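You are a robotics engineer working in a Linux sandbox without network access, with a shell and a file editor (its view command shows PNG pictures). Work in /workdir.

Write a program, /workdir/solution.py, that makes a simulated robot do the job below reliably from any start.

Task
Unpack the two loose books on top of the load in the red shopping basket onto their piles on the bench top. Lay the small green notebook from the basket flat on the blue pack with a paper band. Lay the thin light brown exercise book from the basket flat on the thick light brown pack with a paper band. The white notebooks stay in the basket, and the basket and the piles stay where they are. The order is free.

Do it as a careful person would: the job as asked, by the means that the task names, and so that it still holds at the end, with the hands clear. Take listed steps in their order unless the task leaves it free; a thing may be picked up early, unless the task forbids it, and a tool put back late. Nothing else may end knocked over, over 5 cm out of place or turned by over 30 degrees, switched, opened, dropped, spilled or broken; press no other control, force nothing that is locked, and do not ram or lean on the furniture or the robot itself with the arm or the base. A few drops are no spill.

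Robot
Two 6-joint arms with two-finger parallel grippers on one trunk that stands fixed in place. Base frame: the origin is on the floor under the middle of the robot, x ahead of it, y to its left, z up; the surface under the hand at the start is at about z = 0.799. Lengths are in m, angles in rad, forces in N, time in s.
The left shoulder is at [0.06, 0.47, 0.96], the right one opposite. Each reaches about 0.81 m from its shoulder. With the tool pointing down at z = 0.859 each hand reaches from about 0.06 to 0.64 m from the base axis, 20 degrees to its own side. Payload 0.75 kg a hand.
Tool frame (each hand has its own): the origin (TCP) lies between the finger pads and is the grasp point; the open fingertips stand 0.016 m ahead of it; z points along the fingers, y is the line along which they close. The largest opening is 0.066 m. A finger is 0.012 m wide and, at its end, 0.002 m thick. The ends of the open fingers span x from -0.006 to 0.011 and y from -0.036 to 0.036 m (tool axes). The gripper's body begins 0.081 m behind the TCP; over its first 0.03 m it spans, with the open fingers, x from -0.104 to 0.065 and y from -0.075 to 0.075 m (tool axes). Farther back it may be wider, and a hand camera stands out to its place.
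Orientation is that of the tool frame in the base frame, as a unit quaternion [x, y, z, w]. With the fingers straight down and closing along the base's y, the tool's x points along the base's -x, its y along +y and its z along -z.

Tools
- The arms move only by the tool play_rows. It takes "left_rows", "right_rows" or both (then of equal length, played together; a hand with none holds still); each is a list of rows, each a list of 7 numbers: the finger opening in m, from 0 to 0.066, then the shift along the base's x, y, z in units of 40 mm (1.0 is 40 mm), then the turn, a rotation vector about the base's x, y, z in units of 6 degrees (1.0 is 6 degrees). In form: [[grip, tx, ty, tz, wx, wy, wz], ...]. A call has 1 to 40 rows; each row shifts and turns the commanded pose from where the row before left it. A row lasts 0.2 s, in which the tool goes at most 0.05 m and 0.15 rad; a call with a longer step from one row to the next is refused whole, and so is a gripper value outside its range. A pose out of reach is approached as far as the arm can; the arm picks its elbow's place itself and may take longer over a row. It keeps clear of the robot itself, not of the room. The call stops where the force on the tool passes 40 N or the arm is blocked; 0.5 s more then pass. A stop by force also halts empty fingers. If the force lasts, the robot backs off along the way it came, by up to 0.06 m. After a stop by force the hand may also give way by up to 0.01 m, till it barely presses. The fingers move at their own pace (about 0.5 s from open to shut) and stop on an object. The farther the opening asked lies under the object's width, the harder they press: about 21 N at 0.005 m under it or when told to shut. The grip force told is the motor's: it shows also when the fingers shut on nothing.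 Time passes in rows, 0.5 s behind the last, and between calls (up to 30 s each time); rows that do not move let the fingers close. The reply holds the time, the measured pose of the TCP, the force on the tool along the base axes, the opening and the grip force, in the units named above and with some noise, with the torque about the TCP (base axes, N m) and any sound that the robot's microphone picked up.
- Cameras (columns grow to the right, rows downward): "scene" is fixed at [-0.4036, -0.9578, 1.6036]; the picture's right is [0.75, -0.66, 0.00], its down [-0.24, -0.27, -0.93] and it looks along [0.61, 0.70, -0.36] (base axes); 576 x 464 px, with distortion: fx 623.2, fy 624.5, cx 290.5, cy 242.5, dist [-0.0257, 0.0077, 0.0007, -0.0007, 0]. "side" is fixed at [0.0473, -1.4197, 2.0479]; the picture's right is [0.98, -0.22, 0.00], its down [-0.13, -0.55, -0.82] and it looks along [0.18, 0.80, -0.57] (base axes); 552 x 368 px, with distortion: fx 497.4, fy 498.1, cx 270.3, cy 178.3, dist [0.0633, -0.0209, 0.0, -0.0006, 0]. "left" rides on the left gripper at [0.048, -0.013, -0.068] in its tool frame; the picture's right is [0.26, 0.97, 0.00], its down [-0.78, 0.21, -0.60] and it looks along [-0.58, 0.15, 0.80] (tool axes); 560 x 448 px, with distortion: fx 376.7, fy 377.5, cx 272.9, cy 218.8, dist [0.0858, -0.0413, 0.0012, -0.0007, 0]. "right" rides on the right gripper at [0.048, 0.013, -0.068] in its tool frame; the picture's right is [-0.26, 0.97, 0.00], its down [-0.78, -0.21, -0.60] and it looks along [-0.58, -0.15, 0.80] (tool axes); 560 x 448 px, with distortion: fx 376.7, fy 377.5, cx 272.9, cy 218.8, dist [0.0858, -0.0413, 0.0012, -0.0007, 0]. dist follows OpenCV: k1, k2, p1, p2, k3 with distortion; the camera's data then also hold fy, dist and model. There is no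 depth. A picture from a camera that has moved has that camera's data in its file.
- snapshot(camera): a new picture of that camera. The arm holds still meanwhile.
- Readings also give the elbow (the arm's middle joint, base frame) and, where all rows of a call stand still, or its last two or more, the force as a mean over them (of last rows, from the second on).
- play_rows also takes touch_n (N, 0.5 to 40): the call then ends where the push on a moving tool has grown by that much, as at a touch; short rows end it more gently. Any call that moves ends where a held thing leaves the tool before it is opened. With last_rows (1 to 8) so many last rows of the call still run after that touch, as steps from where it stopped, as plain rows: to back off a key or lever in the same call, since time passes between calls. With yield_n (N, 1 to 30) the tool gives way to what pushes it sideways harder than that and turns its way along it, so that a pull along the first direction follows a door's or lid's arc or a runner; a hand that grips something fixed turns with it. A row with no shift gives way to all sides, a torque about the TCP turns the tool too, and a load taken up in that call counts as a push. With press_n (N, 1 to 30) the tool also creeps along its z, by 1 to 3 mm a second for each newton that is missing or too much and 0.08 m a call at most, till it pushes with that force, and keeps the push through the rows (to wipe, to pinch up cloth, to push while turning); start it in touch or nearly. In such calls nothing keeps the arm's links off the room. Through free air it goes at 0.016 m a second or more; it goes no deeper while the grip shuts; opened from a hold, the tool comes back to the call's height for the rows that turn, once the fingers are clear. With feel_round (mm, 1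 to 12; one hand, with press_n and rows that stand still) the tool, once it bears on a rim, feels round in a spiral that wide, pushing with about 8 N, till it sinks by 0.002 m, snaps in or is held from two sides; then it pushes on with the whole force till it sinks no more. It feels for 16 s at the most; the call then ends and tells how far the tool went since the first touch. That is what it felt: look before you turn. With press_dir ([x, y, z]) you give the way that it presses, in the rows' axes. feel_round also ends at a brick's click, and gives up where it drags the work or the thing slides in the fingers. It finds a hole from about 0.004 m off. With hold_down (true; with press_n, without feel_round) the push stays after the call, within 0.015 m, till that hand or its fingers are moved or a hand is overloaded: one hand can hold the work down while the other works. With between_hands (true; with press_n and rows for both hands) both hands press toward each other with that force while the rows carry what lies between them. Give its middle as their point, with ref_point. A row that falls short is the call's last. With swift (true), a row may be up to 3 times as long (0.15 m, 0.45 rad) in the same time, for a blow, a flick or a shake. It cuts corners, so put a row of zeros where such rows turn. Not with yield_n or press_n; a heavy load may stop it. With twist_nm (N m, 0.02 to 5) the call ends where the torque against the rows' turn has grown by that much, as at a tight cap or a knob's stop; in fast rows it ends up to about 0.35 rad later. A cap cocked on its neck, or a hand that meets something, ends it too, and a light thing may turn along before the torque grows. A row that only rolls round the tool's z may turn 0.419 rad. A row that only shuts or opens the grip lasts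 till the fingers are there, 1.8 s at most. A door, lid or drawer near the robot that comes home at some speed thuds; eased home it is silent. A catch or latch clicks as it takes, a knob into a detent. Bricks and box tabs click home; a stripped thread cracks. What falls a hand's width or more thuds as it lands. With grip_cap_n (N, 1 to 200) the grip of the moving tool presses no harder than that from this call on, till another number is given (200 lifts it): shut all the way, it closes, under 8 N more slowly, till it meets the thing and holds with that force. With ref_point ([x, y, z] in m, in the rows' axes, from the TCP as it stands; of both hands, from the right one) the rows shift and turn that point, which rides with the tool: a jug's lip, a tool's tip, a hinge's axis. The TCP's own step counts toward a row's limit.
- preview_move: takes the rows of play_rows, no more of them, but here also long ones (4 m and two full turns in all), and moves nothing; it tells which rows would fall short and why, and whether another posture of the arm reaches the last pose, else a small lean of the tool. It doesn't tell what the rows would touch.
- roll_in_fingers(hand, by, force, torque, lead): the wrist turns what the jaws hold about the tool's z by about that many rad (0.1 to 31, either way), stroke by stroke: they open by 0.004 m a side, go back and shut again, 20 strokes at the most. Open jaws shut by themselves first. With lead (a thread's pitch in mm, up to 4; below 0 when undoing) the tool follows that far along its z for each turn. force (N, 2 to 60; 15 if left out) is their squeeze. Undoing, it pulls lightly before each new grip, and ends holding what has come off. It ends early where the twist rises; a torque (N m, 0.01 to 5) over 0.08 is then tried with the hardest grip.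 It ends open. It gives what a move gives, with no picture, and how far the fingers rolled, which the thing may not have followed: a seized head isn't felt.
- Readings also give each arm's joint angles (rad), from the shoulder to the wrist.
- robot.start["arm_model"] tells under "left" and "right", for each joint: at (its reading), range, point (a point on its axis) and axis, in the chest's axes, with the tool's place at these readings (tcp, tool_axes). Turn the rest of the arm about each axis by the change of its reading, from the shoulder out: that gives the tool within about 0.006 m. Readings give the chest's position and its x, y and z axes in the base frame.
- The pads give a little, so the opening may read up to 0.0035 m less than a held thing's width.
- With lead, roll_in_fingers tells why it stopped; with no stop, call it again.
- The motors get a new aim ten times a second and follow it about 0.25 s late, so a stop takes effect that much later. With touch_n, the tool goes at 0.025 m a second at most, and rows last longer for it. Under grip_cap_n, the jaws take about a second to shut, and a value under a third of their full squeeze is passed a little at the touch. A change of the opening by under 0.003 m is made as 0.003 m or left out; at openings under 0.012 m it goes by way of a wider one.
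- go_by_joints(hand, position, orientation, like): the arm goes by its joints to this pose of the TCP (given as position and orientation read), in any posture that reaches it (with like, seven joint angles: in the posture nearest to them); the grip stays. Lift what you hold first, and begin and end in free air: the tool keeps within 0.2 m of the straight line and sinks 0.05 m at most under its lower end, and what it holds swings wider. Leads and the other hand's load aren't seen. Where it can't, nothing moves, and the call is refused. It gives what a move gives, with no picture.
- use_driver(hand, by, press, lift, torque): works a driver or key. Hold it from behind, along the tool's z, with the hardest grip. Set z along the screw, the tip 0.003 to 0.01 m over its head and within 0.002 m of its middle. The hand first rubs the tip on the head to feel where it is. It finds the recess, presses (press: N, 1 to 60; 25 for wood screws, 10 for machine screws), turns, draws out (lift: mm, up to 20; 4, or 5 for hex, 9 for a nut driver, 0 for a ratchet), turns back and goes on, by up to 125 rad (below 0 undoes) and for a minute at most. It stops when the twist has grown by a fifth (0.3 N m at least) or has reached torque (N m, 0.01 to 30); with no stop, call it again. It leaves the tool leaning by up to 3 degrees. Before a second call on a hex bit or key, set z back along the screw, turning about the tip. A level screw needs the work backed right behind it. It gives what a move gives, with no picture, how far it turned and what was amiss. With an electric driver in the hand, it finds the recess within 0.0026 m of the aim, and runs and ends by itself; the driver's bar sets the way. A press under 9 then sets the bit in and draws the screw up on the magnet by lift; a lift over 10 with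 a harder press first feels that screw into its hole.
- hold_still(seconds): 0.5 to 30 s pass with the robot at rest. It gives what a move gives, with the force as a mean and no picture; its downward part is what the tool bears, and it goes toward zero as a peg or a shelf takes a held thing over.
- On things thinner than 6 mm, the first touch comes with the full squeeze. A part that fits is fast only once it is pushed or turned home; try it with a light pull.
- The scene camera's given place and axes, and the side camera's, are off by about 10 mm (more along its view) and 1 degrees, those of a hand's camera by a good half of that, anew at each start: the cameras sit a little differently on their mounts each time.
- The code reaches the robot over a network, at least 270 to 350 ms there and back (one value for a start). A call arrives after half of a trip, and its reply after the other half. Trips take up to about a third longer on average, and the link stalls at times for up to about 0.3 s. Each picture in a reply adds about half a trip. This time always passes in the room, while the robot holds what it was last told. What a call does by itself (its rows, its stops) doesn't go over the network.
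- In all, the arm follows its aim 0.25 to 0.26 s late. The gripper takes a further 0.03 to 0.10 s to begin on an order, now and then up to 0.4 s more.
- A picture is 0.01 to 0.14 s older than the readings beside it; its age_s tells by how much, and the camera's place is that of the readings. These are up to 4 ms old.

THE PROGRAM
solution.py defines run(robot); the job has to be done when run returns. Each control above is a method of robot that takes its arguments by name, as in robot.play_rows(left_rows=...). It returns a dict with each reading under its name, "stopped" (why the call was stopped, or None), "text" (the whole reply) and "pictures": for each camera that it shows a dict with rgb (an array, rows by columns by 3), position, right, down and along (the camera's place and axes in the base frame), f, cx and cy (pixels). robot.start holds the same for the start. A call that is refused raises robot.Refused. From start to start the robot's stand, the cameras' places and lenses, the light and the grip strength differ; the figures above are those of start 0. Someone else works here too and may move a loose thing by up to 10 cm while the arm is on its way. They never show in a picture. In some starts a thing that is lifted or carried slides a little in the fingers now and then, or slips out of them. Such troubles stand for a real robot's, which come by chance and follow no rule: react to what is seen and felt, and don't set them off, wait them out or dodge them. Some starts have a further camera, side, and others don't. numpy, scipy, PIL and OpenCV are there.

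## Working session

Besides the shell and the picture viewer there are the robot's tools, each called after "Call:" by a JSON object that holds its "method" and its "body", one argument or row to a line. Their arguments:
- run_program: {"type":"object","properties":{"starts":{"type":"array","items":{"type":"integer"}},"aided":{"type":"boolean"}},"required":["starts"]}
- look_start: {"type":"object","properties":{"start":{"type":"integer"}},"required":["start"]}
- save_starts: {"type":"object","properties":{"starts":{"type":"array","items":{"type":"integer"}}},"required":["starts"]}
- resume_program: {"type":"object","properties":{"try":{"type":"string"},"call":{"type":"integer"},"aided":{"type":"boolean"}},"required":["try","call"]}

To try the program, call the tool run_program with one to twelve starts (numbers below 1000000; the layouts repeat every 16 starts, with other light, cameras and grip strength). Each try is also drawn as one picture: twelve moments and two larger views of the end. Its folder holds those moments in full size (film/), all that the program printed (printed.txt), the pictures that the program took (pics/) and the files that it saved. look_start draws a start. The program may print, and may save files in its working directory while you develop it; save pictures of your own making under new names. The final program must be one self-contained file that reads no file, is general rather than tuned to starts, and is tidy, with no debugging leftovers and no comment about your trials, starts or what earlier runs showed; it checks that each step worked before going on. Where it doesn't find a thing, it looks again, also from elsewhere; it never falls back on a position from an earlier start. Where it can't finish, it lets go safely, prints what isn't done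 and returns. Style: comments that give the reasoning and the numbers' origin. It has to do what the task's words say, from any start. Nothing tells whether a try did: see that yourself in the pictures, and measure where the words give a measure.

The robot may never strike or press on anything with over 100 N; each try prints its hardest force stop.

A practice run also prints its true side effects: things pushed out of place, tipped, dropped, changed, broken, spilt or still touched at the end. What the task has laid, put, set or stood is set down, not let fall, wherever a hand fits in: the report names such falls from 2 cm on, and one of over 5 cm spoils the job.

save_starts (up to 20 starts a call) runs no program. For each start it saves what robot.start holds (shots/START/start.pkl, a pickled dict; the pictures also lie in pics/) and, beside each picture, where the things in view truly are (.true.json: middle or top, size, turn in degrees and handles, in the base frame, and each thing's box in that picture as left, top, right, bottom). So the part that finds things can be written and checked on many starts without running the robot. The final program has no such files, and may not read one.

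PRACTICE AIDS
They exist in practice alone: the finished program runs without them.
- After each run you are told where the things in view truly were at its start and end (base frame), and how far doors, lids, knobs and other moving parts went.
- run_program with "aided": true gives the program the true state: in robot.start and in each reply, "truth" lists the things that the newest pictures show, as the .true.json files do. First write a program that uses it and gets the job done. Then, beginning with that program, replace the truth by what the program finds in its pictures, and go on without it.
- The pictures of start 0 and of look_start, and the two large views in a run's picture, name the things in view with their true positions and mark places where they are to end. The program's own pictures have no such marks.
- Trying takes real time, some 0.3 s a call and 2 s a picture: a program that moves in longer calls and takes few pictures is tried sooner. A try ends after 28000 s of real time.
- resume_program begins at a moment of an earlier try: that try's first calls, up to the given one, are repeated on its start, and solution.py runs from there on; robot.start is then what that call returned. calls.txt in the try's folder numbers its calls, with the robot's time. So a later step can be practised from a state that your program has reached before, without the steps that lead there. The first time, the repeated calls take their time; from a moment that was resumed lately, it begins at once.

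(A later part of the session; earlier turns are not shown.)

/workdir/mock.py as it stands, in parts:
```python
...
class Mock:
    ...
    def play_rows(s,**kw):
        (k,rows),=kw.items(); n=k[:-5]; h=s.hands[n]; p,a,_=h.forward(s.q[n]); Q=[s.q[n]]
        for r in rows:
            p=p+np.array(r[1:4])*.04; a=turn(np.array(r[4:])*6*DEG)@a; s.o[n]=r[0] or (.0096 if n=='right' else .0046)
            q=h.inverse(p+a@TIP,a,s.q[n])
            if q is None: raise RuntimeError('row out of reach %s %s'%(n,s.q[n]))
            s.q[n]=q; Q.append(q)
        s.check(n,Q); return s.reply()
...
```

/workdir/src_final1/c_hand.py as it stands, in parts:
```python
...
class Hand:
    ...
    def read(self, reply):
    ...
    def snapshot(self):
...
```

Call:
{"method": "resume_program", "body": {
  "try": "023_start999998",
  "call": 58,
  "aided": true
}}

```text
start 999998: the program ran to its end; ended at 99 s after 2 calls; force stops 0; side effects: rack green is still touched; picture: runs/025_start999998/film.png
truly, at the start (base frame, m): small plain notebook middle [0.509, -0.011, 1.193], turned -95.0 degrees; small notebook pack of six middle [0.455, -0.327, 0.927], turned -5.0 degrees; exercise book middle [0.535, -0.023, 1.185], turned -95.0 degrees; exercise book pack of six middle [0.512, 0.3, 0.902], turned -95.0 degrees; notebook pack of five middle [0.475, -0.329, 0.89], turned -95.0 degrees; notebook pack of five middle [0.475, -0.329, 0.855], turned -95.0 degrees; bench basket rear handle middle [0.587, -0.205, 1.164], turned to -0.0 degrees (shut 0.0, open 92.0); notebook pack of five middle [0.475, -0.329, 0.82], turned -95.0 degrees; notebook pack of four middle [0.534, 0.318, 0.862], turned -5.0 degrees; bench basket pull handle middle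 [0.629, 0.257, 1.028], turned to -0.0 degrees (shut 0.0, open 140.0); notebook pack of four middle [0.538, 0.368, 0.822], turned -5.0 degrees; bench basket front handle middle [0.62, 0.156, 1.164], turned to -0.0 degrees (shut 0.0, open 92.0); bench basket rear left wheel middle [0.44, -0.188, 0.833], turned to -0.0 degrees (shut 0.0, open 360.0)
truly, at the end (base frame, m): small plain notebook middle [0.456, -0.362, 0.952], turned -6.0 degrees; small notebook pack of six middle [0.455, -0.327, 0.927], turned -5.0 degrees; exercise book middle [0.535, -0.023, 1.185], turned -95.0 degrees; exercise book pack of six middle [0.512, 0.3, 0.902], turned -95.0 degrees; notebook pack of five middle [0.475, -0.329, 0.89], turned -95.0 degrees; notebook pack of five middle [0.475, -0.329, 0.855], turned -95.0 degrees; notebook pack of five middle [0.475, -0.329, 0.82], turned -95.0 degrees; bench basket rear left wheel middle [0.44, -0.188, 0.833], turned to -0.0 degrees (shut 0.0, open 360.0); bench basket rear handle middle [0.587, -0.205, 1.164], turned to -0.0 degrees (shut 0.0, open 92.0); notebook pack of four middle [0.534, 0.318, 0.862], turned -5.0 degrees; bench basket rear right wheel middle [0.734, -0.215, 0.833], turned to -0.0 degrees (shut 0.0, open 360.0); bench basket pull handle middle [0.629, 0.257, 1.028], turned to -0.0 degrees (shut 0.0, open 140.0); notebook pack of four middle [0.538, 0.368, 0.822], turned -5.0 degrees; bench basket front handle middle [0.62, 0.156, 1.164], turned to -0.0 degrees (shut 0.0, open 92.0)
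truly, parts that move: bench basket rear handle turns from 0 (shut) to 92 (open) degrees: -0 at the start, -0 to -0 on the way, -0 at the end; bench basket pull handle turns from 0 (shut) to 140 (open) degrees: -0 at the start, -0 to -0 on the way, -0 at the end; bench basket front handle turns from 0 (shut) to 92 (open) degrees: -0 at the start, -0 to -0 on the way, -0 at the end; bench basket rear left wheel turns from 0 (shut) to 360 (open) degrees: -0 at the start, -0 to -0 on the way, -0 at the end; bench basket rear right wheel turns from 0 (shut) to 360 (open) degrees: -0 at the start, -0 to -0 on the way, -0 at the end
[ 439.6 -479.8  945.2] [17. -5.  0.] ([456, -362, 952], -6, 0) ([455, -327, 927], -5, 0)
33, -0.13]
right_contact_force: [17.3, -5.4, 0.3]
right_torque: [0.02, 0.38, 0.19]
right_opening: 0.066
right_finger_force: 0.1
right_joint angles: [-0.215, 0.176, 0.0, 1.784, 0.38, 1.286, 1.192]
right_elbow: [0.1689, -0.4942, 1.2451]
right joints allow a turn about the tool's z of: [1.745, -4.189]
chest position: [-0.0001, 0.0, 0.96]
chest axes: [[1.0, 0.0, 0.0], [0.0, 1.0, 0.0], [0.0, 0.0, 1.0]]
```

```bash
cd /workdir && cat > solution.py <<'E'
import numpy as np
def run(robot):
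    def tell(r0):
        r = robot.snapshot(camera='scene')
        T = r.get('truth') or []
        T = T['things'] if isinstance(T, dict) else T
        print((np.array(r0['right_position'])*1000).round(), np.round(r0['right_contact_force']), *[((np.array(t['centre'])*1000).round().astype(int).tolist(), int(t['yaw']), t['tilt']) for t in T if t['name'].startswith('small')])
        return T
    d = np.array([0.0, 1, 0])
    for i in range(14):
        r = robot.play_rows(right_rows=[[0.066, *(d * 0.002 / 0.04), 0, 0, 0]])
        tell(r)
E
```

```text
(no output)
```

Call:
{"method": "resume_program", "body": {
  "try": "023_start999998",
  "call": 58,
  "aided": true
}}

```text
start 999998: the program ran to its end; ended at 120 s after 28 calls; force stops 0; side effects: rack green is still touched; picture: runs/026_start999998/film.png
truly, at the start (base frame, m): small plain notebook middle [0.509, -0.011, 1.193], turned -95.0 degrees; small notebook pack of six middle [0.455, -0.327, 0.927], turned -5.0 degrees; exercise book middle [0.535, -0.023, 1.185], turned -95.0 degrees; exercise book pack of six middle [0.512, 0.3, 0.902], turned -95.0 degrees; notebook pack of five middle [0.475, -0.329, 0.89], turned -95.0 degrees; notebook pack of five middle [0.475, -0.329, 0.855], turned -95.0 degrees; bench basket rear handle middle [0.587, -0.205, 1.164], turned to -0.0 degrees (shut 0.0, open 92.0); notebook pack of five middle [0.475, -0.329, 0.82], turned -95.0 degrees; notebook pack of four middle [0.534, 0.318, 0.862], turned -5.0 degrees; bench basket pull handle middle [0.629, 0.257, 1.028], turned to -0.0 degrees (shut 0.0, open 140.0); notebook pack of four middle [0.538, 0.368, 0.822], turned -5.0 degrees; bench basket front handle middle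 [0.62, 0.156, 1.164], turned to -0.0 degrees (shut 0.0, open 92.0); bench basket rear left wheel middle [0.44, -0.188, 0.833], turned to -0.0 degrees (shut 0.0, open 360.0)
truly, at the end (base frame, m): small plain notebook middle [0.457, -0.336, 0.952], turned -5.0 degrees; small notebook pack of six middle [0.455, -0.327, 0.927], turned -5.0 degrees; exercise book middle [0.535, -0.023, 1.185], turned -95.0 degrees; exercise book pack of six middle [0.512, 0.3, 0.902], turned -95.0 degrees; notebook pack of five middle [0.475, -0.329, 0.89], turned -95.0 degrees; notebook pack of five middle [0.475, -0.329, 0.855], turned -95.0 degrees; notebook pack of five middle [0.475, -0.329, 0.82], turned -95.0 degrees; bench basket rear left wheel middle [0.44, -0.188, 0.833], turned to -0.0 degrees (shut 0.0, open 360.0); bench basket rear handle middle [0.587, -0.205, 1.164], turned to -0.0 degrees (shut 0.0, open 92.0); bench basket rear right wheel middle [0.734, -0.215, 0.833], turned to -0.0 degrees (shut 0.0, open 360.0); notebook pack of four middle [0.534, 0.318, 0.862], turned -5.0 degrees; bench basket pull handle middle [0.629, 0.257, 1.028], turned to -0.0 degrees (shut 0.0, open 140.0); notebook pack of four middle [0.538, 0.368, 0.822], turned -5.0 degrees; bench basket front handle middle [0.62, 0.156, 1.164], turned to -0.0 degrees (shut 0.0, open 92.0); notebook pack of three middle [0.602, -0.034, 0.969], turned 177.0 degrees
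truly, parts that move: bench basket rear handle turns from 0 (shut) to 92 (open) degrees: -0 at the start, -0 to -0 on the way, -0 at the end; bench basket pull handle turns from 0 (shut) to 140 (open) degrees: -0 at the start, -0 to -0 on the way, -0 at the end; bench basket front handle turns from 0 (shut) to 92 (open) degrees: -0 at the start, -0 to -0 on the way, -0 at the end; bench basket rear left wheel turns from 0 (shut) to 360 (open) degrees: -0 at the start, -0 to -0 on the way, -0 at the end; bench basket rear right wheel turns from 0 (shut) to 360 (open) degrees: -0 at the start, -0 to -0 on the way, -0 at the end
[ 439. -478.  945.] [15. -5.  0.] ([456, -361, 952], -5, 0) ([455, -327, 927], -5, 0)
[ 440. -476.  945.] [17. -6.  0.] ([456, -360, 952], -5, 0) ([455, -327, 927], -5, 0)
[ 440. -475.  945.] [18. -6.  1.] ([456, -359, 952], -5, 0) ([455, -327, 927], -5, 0)
[ 439. -472.  946.] [18. -5.  0.] ([456, -356, 952], -5, 0) ([455, -327, 927], -5, 0)
[ 439. -470.  945.] [17. -5.  0.] ([456, -354, 952], -5, 0) ([455, -327, 927], -5, 0)
[ 439. -468.  946.] [14. -4. -1.] ([456, -352, 952], -5, 0) ([455, -327, 927], -5, 0)
[ 439. -466.  946.] [17. -5. -0.] ([456, -350, 952], -5, 0) ([455, -327, 927], -5, 0)
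[ 439. -464.  946.] [16. -4. -0.] ([456, -347, 952], -5, 0) ([455, -327, 927], -5, 0)
[ 439. -462.  946.] [18. -5.  1.] ([456, -346, 952], -5, 0) ([455, -327, 927], -5, 0)
[ 439. -460.  946.] [18. -5. -0.] ([456, -344, 952], -5, 0) ([455, -327, 927], -5, 0)
[ 439. -458.  946.] [17. -5.  0.] ([456, -342, 952], -5, 0) ([455, -327, 927], -5, 0)
[ 439. -456.  945.] [17. -6.  0.] ([457, -340, 952], -5, 0) ([455, -327, 927], -5, 0)
[ 439. -454.  945.] [18. -6.  1.] ([457, -338, 952], -5, 0) ([455, -327, 927], -5, 0)
[ 439. -452.  945.] [18. -5.  1.] ([457, -336, 952], -5, 0) ([455, -327, 927], -5, 0)
```

```bash
cd /workdir && cat > solution.py <<'E'
import numpy as np
def run(robot):
    r0 = robot.start
    robot.snapshot(camera='right')
    r = robot.snapshot(camera='scene')
    T = r.get('truth') or []
    T = T['things'] if isinstance(T, dict) else T
    print((np.array(r0['right_position'])*1000).round(1), np.round(r0['right_contact_force']), *[((np.array(t['centre'])*1000).round().astype(int).tolist(), int(t['yaw']), t['tilt']) for t in T if t['name'].startswith('small')])
    print([k for k in r0 if not k.startswith(('left', 'right'))], r0.get('sound'))
E
```

```text
(no output)
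```

Call:
{"method": "resume_program", "body": {
  "try": "023_start999998",
  "call": 59,
  "aided": true
}}

```text
start 999998: the program ran to its end; ended at 101 s after 2 calls; force stops 0; side effects: rack green is still touched; picture: runs/027_start999998/film.png
truly, at the start (base frame, m): small plain notebook middle [0.509, -0.011, 1.193], turned -95.0 degrees; small notebook pack of six middle [0.455, -0.327, 0.927], turned -5.0 degrees; exercise book middle [0.535, -0.023, 1.185], turned -95.0 degrees; exercise book pack of six middle [0.512, 0.3, 0.902], turned -95.0 degrees; notebook pack of five middle [0.475, -0.329, 0.89], turned -95.0 degrees; notebook pack of five middle [0.475, -0.329, 0.855], turned -95.0 degrees; bench basket rear handle middle [0.587, -0.205, 1.164], turned to -0.0 degrees (shut 0.0, open 92.0); notebook pack of five middle [0.475, -0.329, 0.82], turned -95.0 degrees; notebook pack of four middle [0.534, 0.318, 0.862], turned -5.0 degrees; bench basket pull handle middle [0.629, 0.257, 1.028], turned to -0.0 degrees (shut 0.0, open 140.0); notebook pack of four middle [0.538, 0.368, 0.822], turned -5.0 degrees; bench basket front handle middle [0.62, 0.156, 1.164], turned to -0.0 degrees (shut 0.0, open 92.0); bench basket rear left wheel middle [0.44, -0.188, 0.833], turned to -0.0 degrees (shut 0.0, open 360.0)
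truly, at the end (base frame, m): small plain notebook middle [0.456, -0.337, 0.952], turned -5.0 degrees; small notebook pack of six middle [0.455, -0.327, 0.927], turned -5.0 degrees; exercise book middle [0.535, -0.023, 1.185], turned -95.0 degrees; exercise book pack of six middle [0.512, 0.3, 0.902], turned -95.0 degrees; notebook pack of five middle [0.475, -0.329, 0.89], turned -95.0 degrees; notebook pack of five middle [0.475, -0.329, 0.855], turned -95.0 degrees; notebook pack of five middle [0.475, -0.329, 0.82], turned -95.0 degrees; bench basket rear left wheel middle [0.44, -0.188, 0.833], turned to -0.0 degrees (shut 0.0, open 360.0); bench basket rear handle middle [0.587, -0.205, 1.164], turned to -0.0 degrees (shut 0.0, open 92.0); bench basket rear right wheel middle [0.734, -0.215, 0.833], turned to -0.0 degrees (shut 0.0, open 360.0); notebook pack of four middle [0.534, 0.318, 0.862], turned -5.0 degrees; bench basket pull handle middle [0.629, 0.257, 1.028], turned to -0.0 degrees (shut 0.0, open 140.0); notebook pack of four middle [0.538, 0.368, 0.822], turned -5.0 degrees; bench basket front handle middle [0.62, 0.156, 1.164], turned to -0.0 degrees (shut 0.0, open 92.0); notebook pack of three middle [0.602, -0.034, 0.969], turned 177.0 degrees
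truly, parts that move: bench basket rear handle turns from 0 (shut) to 92 (open) degrees: -0 at the start, -0 to -0 on the way, -0 at the end; bench basket pull handle turns from 0 (shut) to 140 (open) degrees: -0 at the start, -0 to -0 on the way, -0 at the end; bench basket front handle turns from 0 (shut) to 92 (open) degrees: -0 at the start, -0 to -0 on the way, -0 at the end; bench basket rear left wheel turns from 0 (shut) to 360 (open) degrees: -0 at the start, -0 to -0 on the way, -0 at the end; bench basket rear right wheel turns from 0 (shut) to 360 (open) degrees: -0 at the start, -0 to -0 on the way, -0 at the end
[ 438.6 -453.5  945.5] [18. -4.  0.] ([456, -337, 952], -5, 0) ([455, -327, 927], -5, 0)
['stopped', 'text', 't', 'chest position', 'chest axes', 'truth', 'pictures', 'arm_model'] None
```

Call:
{"method": "resume_program", "body": {
  "try": "023_start999998",
  "call": 62,
  "aided": true
}}

```text
start 999998: the program ran to its end; ended at 107 s after 2 calls; force stops 0; side effects: none; picture: runs/028_start999998/film.png
truly, at the start (base frame, m): small plain notebook middle [0.509, -0.011, 1.193], turned -95.0 degrees; small notebook pack of six middle [0.455, -0.327, 0.927], turned -5.0 degrees; exercise book middle [0.535, -0.023, 1.185], turned -95.0 degrees; exercise book pack of six middle [0.512, 0.3, 0.902], turned -95.0 degrees; notebook pack of five middle [0.475, -0.329, 0.89], turned -95.0 degrees; notebook pack of five middle [0.475, -0.329, 0.855], turned -95.0 degrees; bench basket rear handle middle [0.587, -0.205, 1.164], turned to -0.0 degrees (shut 0.0, open 92.0); notebook pack of five middle [0.475, -0.329, 0.82], turned -95.0 degrees; notebook pack of four middle [0.534, 0.318, 0.862], turned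 -5.0 degrees; bench basket pull handle middle [0.629, 0.257, 1.028], turned to -0.0 degrees (shut 0.0, open 140.0); notebook pack of four middle [0.538, 0.368, 0.822], turned -5.0 degrees; bench basket front handle middle [0.62, 0.156, 1.164], turned to -0.0 degrees (shut 0.0, open 92.0); bench basket rear left wheel middle [0.44, -0.188, 0.833], turned to -0.0 degrees (shut 0.0, open 360.0)
truly, at the end (base frame, m): small plain notebook middle [0.456, -0.336, 0.952], turned -5.0 degrees; small notebook pack of six middle [0.455, -0.327, 0.927], turned -5.0 degrees; exercise book middle [0.535, -0.023, 1.185], turned -95.0 degrees; exercise book pack of six middle [0.512, 0.3, 0.902], turned -95.0 degrees; notebook pack of five middle [0.475, -0.329, 0.89], turned -95.0 degrees; notebook pack of five middle [0.475, -0.329, 0.855], turned -95.0 degrees; notebook pack of five middle [0.475, -0.329, 0.82], turned -95.0 degrees; bench basket rear handle middle [0.587, -0.205, 1.164], turned to -0.0 degrees (shut 0.0, open 92.0); notebook pack of four middle [0.534, 0.318, 0.862], turned -5.0 degrees; bench basket pull handle middle [0.629, 0.257, 1.028], turned to -0.0 degrees (shut 0.0, open 140.0); notebook pack of four middle [0.538, 0.368, 0.822], turned -5.0 degrees; bench basket rear left wheel middle [0.44, -0.188, 0.833], turned to -0.0 degrees (shut 0.0, open 360.0); bench basket front handle middle [0.62, 0.156, 1.164], turned to -0.0 degrees (shut 0.0, open 92.0)
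truly, parts that move: bench basket rear handle turns from 0 (shut) to 92 (open) degrees: -0 at the start, -0 to -0 on the way, -0 at the end; bench basket pull handle turns from 0 (shut) to 140 (open) degrees: -0 at the start, -0 to -0 on the way, -0 at the end; bench basket front handle turns from 0 (shut) to 92 (open) degrees: -0 at the start, -0 to -0 on the way, -0 at the end; bench basket rear left wheel turns from 0 (shut) to 360 (open) degrees: -0 at the start, -0 to -0 on the way, -0 at the end; bench basket rear right wheel turns from 0 (shut) to 360 (open) degrees: -0 at the start, -0 to -0 on the way, -0 at the end
[ 429.6 -521.6 1083.5] [-1.  2.  3.] ([456, -336, 952], -5, 0) ([455, -327, 927], -5, 0)
['stopped', 'text', 't', 'chest position', 'chest axes', 'truth', 'pictures', 'arm_model'] None
```

```bash
cd /workdir && ls runs/023_start999998/film
```

```text
00_0s.png
01_18s.png
02_37s.png
03_50s.png
04_68s.png
05_87s.png
06_104s.png
07_124s.png
08_147s.png
09_165s.png
10_195s.png
11_226s.png
```

```bash
cd /workdir && cat > probe_drag.py <<'E'
import numpy as np
H, PRE, SGN = 'right', 'small', 1
def run(robot):
    st = {'r': robot.start}
    def tell(tag):
        r0 = st['r']
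        r = robot.snapshot(camera='scene')
        T = r.get('truth') or []
        T = T['things'] if isinstance(T, dict) else T
        print(tag, (np.array(r0[H + '_position'])*1000).round(), np.round(r0[H + '_contact_force']), *[((np.array(t['centre'])*1000).round().astype(int).tolist(), int(t['yaw']), t['tilt']) for t in T if t['name'].startswith(PRE)])
    def sh(d, pace=0.005):
        d = np.array(d, float); n = int(np.linalg.norm(d) / pace) + 1
        st['r'] = robot.play_rows(**{H + '_rows': [[0.066, *(d / n / 0.04), 0, 0, 0]] * n})
    def to(p, k=3):
        for _ in range(k): sh(p - np.array(st['r'][H + '_position']))
    p0 = np.array(robot.start[H + '_position'])
    sh([0, -0.015 * SGN, 0]); to(p0 + [0, -0.015 * SGN, 0.04], 2)
    to(p0 + [0.005, 0.05 * SGN, 0.035], 2); tell('above')
    to(p0 + [0.005, 0.05 * SGN, 0.018], 3); tell('near')
    for i in range(5): sh([0, 0, -0.004]); tell('down')
    for i in range(2): sh([-0.015, 0, 0]); tell('-x')
    for i in range(4): sh([0.015, 0, 0]); tell('+x')
    robot.snapshot(camera=H)
    sh([0, 0, 0.05]); tell('up')
E
cp probe_drag.py solution.py
```

```text
(no output)
```

Call:
{"method": "resume_program", "body": {
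  "try": "023_start999998",
  "call": 59,
  "aided": true
}}

```text
start 999998: the program ran to its end; ended at 140 s after 35 calls; force stops 1, the hardest at 42 N; side effects: none; picture: runs/029_start999998/film.png
truly, at the start (base frame, m): small plain notebook middle [0.509, -0.011, 1.193], turned -95.0 degrees; small notebook pack of six middle [0.455, -0.327, 0.927], turned -5.0 degrees; exercise book middle [0.535, -0.023, 1.185], turned -95.0 degrees; exercise book pack of six middle [0.512, 0.3, 0.902], turned -95.0 degrees; notebook pack of five middle [0.475, -0.329, 0.89], turned -95.0 degrees; notebook pack of five middle [0.475, -0.329, 0.855], turned -95.0 degrees; bench basket rear handle middle [0.587, -0.205, 1.164], turned to -0.0 degrees (shut 0.0, open 92.0); notebook pack of five middle [0.475, -0.329, 0.82], turned -95.0 degrees; notebook pack of four middle [0.534, 0.318, 0.862], turned -5.0 degrees; bench basket pull handle middle [0.629, 0.257, 1.028], turned to -0.0 degrees (shut 0.0, open 140.0); notebook pack of four middle [0.538, 0.368, 0.822], turned -5.0 degrees; bench basket front handle middle [0.62, 0.156, 1.164], turned to -0.0 degrees (shut 0.0, open 92.0); bench basket rear left wheel middle [0.44, -0.188, 0.833], turned to -0.0 degrees (shut 0.0, open 360.0)
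truly, at the end (base frame, m): small plain notebook middle [0.439, -0.34, 0.952], turned -12.0 degrees; small notebook pack of six middle [0.456, -0.326, 0.927], turned -5.0 degrees; exercise book middle [0.535, -0.023, 1.185], turned -95.0 degrees; exercise book pack of six middle [0.512, 0.3, 0.902], turned -95.0 degrees; notebook pack of five middle [0.476, -0.328, 0.89], turned -95.0 degrees; notebook pack of five middle [0.475, -0.329, 0.855], turned -95.0 degrees; notebook pack of five middle [0.475, -0.329, 0.82], turned -95.0 degrees; bench basket rear handle middle [0.587, -0.205, 1.164], turned to -0.0 degrees (shut 0.0, open 92.0); bench basket rear left wheel middle [0.44, -0.188, 0.833], turned to -0.0 degrees (shut 0.0, open 360.0); bench basket rear right wheel middle [0.734, -0.215, 0.833], turned to -0.0 degrees (shut 0.0, open 360.0); notebook pack of three middle [0.602, -0.034, 0.969], turned 177.0 degrees; ruled notebook middle [0.603, -0.024, 1.028], turned 175.0 degrees; shopping basket middle [0.603, -0.024, 0.992], turned -95.0 degrees; grid notebook middle [0.603, -0.024, 1.042], turned 174.0 degrees; ruled notebook middle [0.603, -0.024, 1.056], turned 172.0 degrees; white ruled notebook cover middle [0.603, -0.024, 1.063], turned to -0.0 degrees (shut 0.0, open 180.0)
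truly, parts that move: bench basket rear handle turns from 0 (shut) to 92 (open) degrees: -0 at the start, -0 to -0 on the way, -0 at the end; bench basket pull handle turns from 0 (shut) to 140 (open) degrees: -0 at the start, -0 to -0 on the way, -0 at the end; bench basket front handle turns from 0 (shut) to 92 (open) degrees: -0 at the start, -0 to -0 on the way, -0 at the end; bench basket rear left wheel turns from 0 (shut) to 360 (open) degrees: -0 at the start, -0 to -0 on the way, -0 at the end; bench basket rear right wheel turns from 0 (shut) to 360 (open) degrees: -0 at the start, -0 to -0 on the way, -0 at the end; white ruled notebook cover turns from 0 (shut) to 180 (open) degrees: -0 at the start, -0 to -0 on the way, -0 at the end
above [ 445. -403.  980.] [18. -2.  2.] ([456, -337, 952], -5, 0) ([455, -327, 927], -5, 0)
near [ 443. -403.  968.] [12. -2. 16.] ([456, -336, 952], -5, 0) ([455, -327, 927], -5, 0)
down [ 444. -403.  968.] [10. -2. 20.] ([456, -336, 952], -5, 0) ([455, -327, 927], -5, 0)
down [ 444. -403.  968.] [ 8. -2. 26.] ([456, -336, 952], -5, 0) ([455, -327, 927], -5, 0)
down [ 444. -403.  968.] [ 8. -5. 30.] ([456, -336, 952], -5, 0) ([456, -327, 927], -5, 0)
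down [ 444. -403.  968.] [ 7. -6. 39.] ([457, -336, 952], -5, 0) ([456, -327, 927], -5, 0)
down [ 444. -403.  969.] [-4. -1.  2.] ([458, -335, 952], -5, 0) ([456, -326, 927], -5, 0)
-x [ 434. -402.  969.] [18. -0.  6.] ([451, -337, 952], -8, 0) ([456, -326, 927], -5, 0)
-x [ 418. -402.  969.] [18.  0.  7.] ([439, -340, 952], -12, 0) ([456, -326, 927], -5, 0)
+x [ 428. -403.  970.] [-15.   1.  -5.] ([439, -340, 952], -12, 0) ([456, -326, 927], -5, 0)
+x [ 443. -404.  971.] [-15.   0.  -5.] ([439, -340, 952], -12, 0) ([456, -326, 927], -5, 0)
+x [ 459. -403.  970.] [-17.  -0.  -4.] ([439, -340, 952], -12, 0) ([456, -326, 927], -5, 0)
+x [ 474. -403.  970.] [-16.   1.  -3.] ([439, -340, 952], -12, 0) ([456, -326, 927], -5, 0)
up [ 476. -403. 1004.] [ -1.   0. -10.] ([439, -340, 952], -12, 0) ([456, -326, 927], -5, 0)
```

```bash
cd /workdir && python3 - <<'E'
s=open('probe_drag.py').read()
s=s[:s.index("    to(p0 + [0.005, 0.05 * SGN, 0.018]")]
s=s.replace("def sh(d, pace=0.005):","def sh(d, pace=0.005, pre=0, **kw):").replace("[[0.066, *(d / n / 0.04), 0, 0, 0]] * n})","[[0.066, 0, 0, 0, 0, 0, 0]] * pre + [[0.066, *(d / n / 0.04), 0, 0, 0]] * n}, **kw)")
s+='''    to(p0 + [0.005, 0.05 * SGN, 0.028], 2); tell('near')
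    P = dict(press_n=6, press_dir=[0, 0, -1])
    sh([0, 0, 0], pre=8, **P); tell('press'); print(st['r']['text'][:200])
    for i in range(2): sh([-0.015, 0, 0], **P); tell('-x')
    for i in range(4): sh([0.015, 0, 0], **P); tell('+x')
    sh([-0.03, 0, 0], **P); tell('-x')
    robot.snapshot(camera=H)
    sh([0, 0, 0.05]); tell('up')
'''
open('solution.py','w').write(s); open('probe_drag2.py','w').write(s)
E
```

```text
(no output)
```

Call:
{"method": "resume_program", "body": {
  "try": "023_start999998",
  "call": 59,
  "aided": true
}}

```text
start 999998: the program ran to its end; ended at 136 s after 28 calls; force stops 0; side effects: none; picture: runs/030_start999998/film.png
truly, at the start (base frame, m): small plain notebook middle [0.509, -0.011, 1.193], turned -95.0 degrees; small notebook pack of six middle [0.455, -0.327, 0.927], turned -5.0 degrees; exercise book middle [0.535, -0.023, 1.185], turned -95.0 degrees; exercise book pack of six middle [0.512, 0.3, 0.902], turned -95.0 degrees; notebook pack of five middle [0.475, -0.329, 0.89], turned -95.0 degrees; notebook pack of five middle [0.475, -0.329, 0.855], turned -95.0 degrees; bench basket rear handle middle [0.587, -0.205, 1.164], turned to -0.0 degrees (shut 0.0, open 92.0); notebook pack of five middle [0.475, -0.329, 0.82], turned -95.0 degrees; notebook pack of four middle [0.534, 0.318, 0.862], turned -5.0 degrees; bench basket pull handle middle [0.629, 0.257, 1.028], turned to -0.0 degrees (shut 0.0, open 140.0); notebook pack of four middle [0.538, 0.368, 0.822], turned -5.0 degrees; bench basket front handle middle [0.62, 0.156, 1.164], turned to -0.0 degrees (shut 0.0, open 92.0); bench basket rear left wheel middle [0.44, -0.188, 0.833], turned to -0.0 degrees (shut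 0.0, open 360.0)
truly, at the end (base frame, m): small plain notebook middle [0.459, -0.336, 0.952], turned -8.0 degrees; small notebook pack of six middle [0.456, -0.327, 0.927], turned -5.0 degrees; exercise book middle [0.535, -0.023, 1.185], turned -95.0 degrees; exercise book pack of six middle [0.512, 0.3, 0.902], turned -95.0 degrees; notebook pack of five middle [0.475, -0.329, 0.89], turned -95.0 degrees; notebook pack of five middle [0.475, -0.329, 0.855], turned -95.0 degrees; notebook pack of five middle [0.475, -0.329, 0.82], turned -95.0 degrees; bench basket rear left wheel middle [0.44, -0.188, 0.833], turned to -0.9 degrees (shut 0.0, open 360.0); bench basket rear handle middle [0.587, -0.204, 1.164], turned to -0.0 degrees (shut 0.0, open 92.0); bench basket rear right wheel middle [0.734, -0.215, 0.833], turned to -0.9 degrees (shut 0.0, open 360.0); notebook pack of three middle [0.602, -0.033, 0.969], turned 177.0 degrees; notebook pack of four middle [0.534, 0.318, 0.862], turned -5.0 degrees; shopping basket middle [0.603, -0.024, 0.992], turned -95.0 degrees; ruled notebook middle [0.603, -0.024, 1.028], turned 175.0 degrees; grid notebook middle [0.603, -0.024, 1.042], turned 174.0 degrees; bench basket pull handle middle [0.629, 0.257, 1.028], turned to -0.0 degrees (shut 0.0, open 140.0)
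truly, parts that move: bench basket rear handle turns from 0 (shut) to 92 (open) degrees: -0 at the start, -0 to -0 on the way, -0 at the end; bench basket pull handle turns from 0 (shut) to 140 (open) degrees: -0 at the start, -0 to -0 on the way, -0 at the end; bench basket front handle turns from 0 (shut) to 92 (open) degrees: -0 at the start, -0 to -0 on the way, -0 at the end; bench basket rear left wheel turns from 0 (shut) to 360 (open) degrees: -0 at the start, -0.9 to -0 on the way, -0.9 at the end; bench basket rear right wheel turns from 0 (shut) to 360 (open) degrees: -0 at the start, -0.9 to -0 on the way, -0.9 at the end
above [ 445. -403.  980.] [18. -2.  2.] ([456, -337, 952], -5, 0) ([455, -327, 927], -5, 0)
near [ 444. -403.  975.] [15. -1.  3.] ([456, -337, 952], -5, 0) ([455, -327, 927], -5, 0)
press [ 444. -403.  968.] [11. -3. 14.] ([456, -336, 952], -5, 0) ([455, -327, 927], -5, 0)
t: 115.9
left_position: [0.2997, 0.47, 1.1571]
left_orientation: [0.002, 1.0, 0.001, -0.005]
left_contact_force: [0.9, -0.6, 1.1]
left_mean force: [0.62, -0.04, 1.0]
left_torque: [0.02, -0.01, 0.03]
l
-x [ 432. -402.  968.] [20. -0. 12.] ([448, -336, 952], -7, 0) ([455, -327, 927], -5, 0)
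-x [ 418. -401.  968.] [20. -0. 12.] ([437, -338, 952], -11, 0) ([455, -327, 927], -5, 0)
+x [ 424. -401.  968.] [-19.  -1.   8.] ([441, -337, 952], -10, 0) ([455, -327, 927], -5, 0)
+x [ 439. -400.  968.] [-20.   0.  12.] ([453, -333, 952], -6, 0) ([455, -327, 927], -5, 0)
+x [ 455. -400.  968.] [-21.  -1.  13.] ([466, -332, 952], -4, 0) ([455, -327, 927], -5, 0)
+x [ 470. -399.  968.] [-23.  -1.  12.] ([480, -331, 952], -3, 0) ([456, -327, 927], -5, 0)
-x [ 448. -400.  968.] [21. -1. 14.] ([464, -334, 952], -7, 0) ([456, -327, 927], -5, 0)
up [ 442. -403.  997.] [ -1.   0. -10.] ([459, -336, 952], -8, 0) ([456, -327, 927], -5, 0)
```

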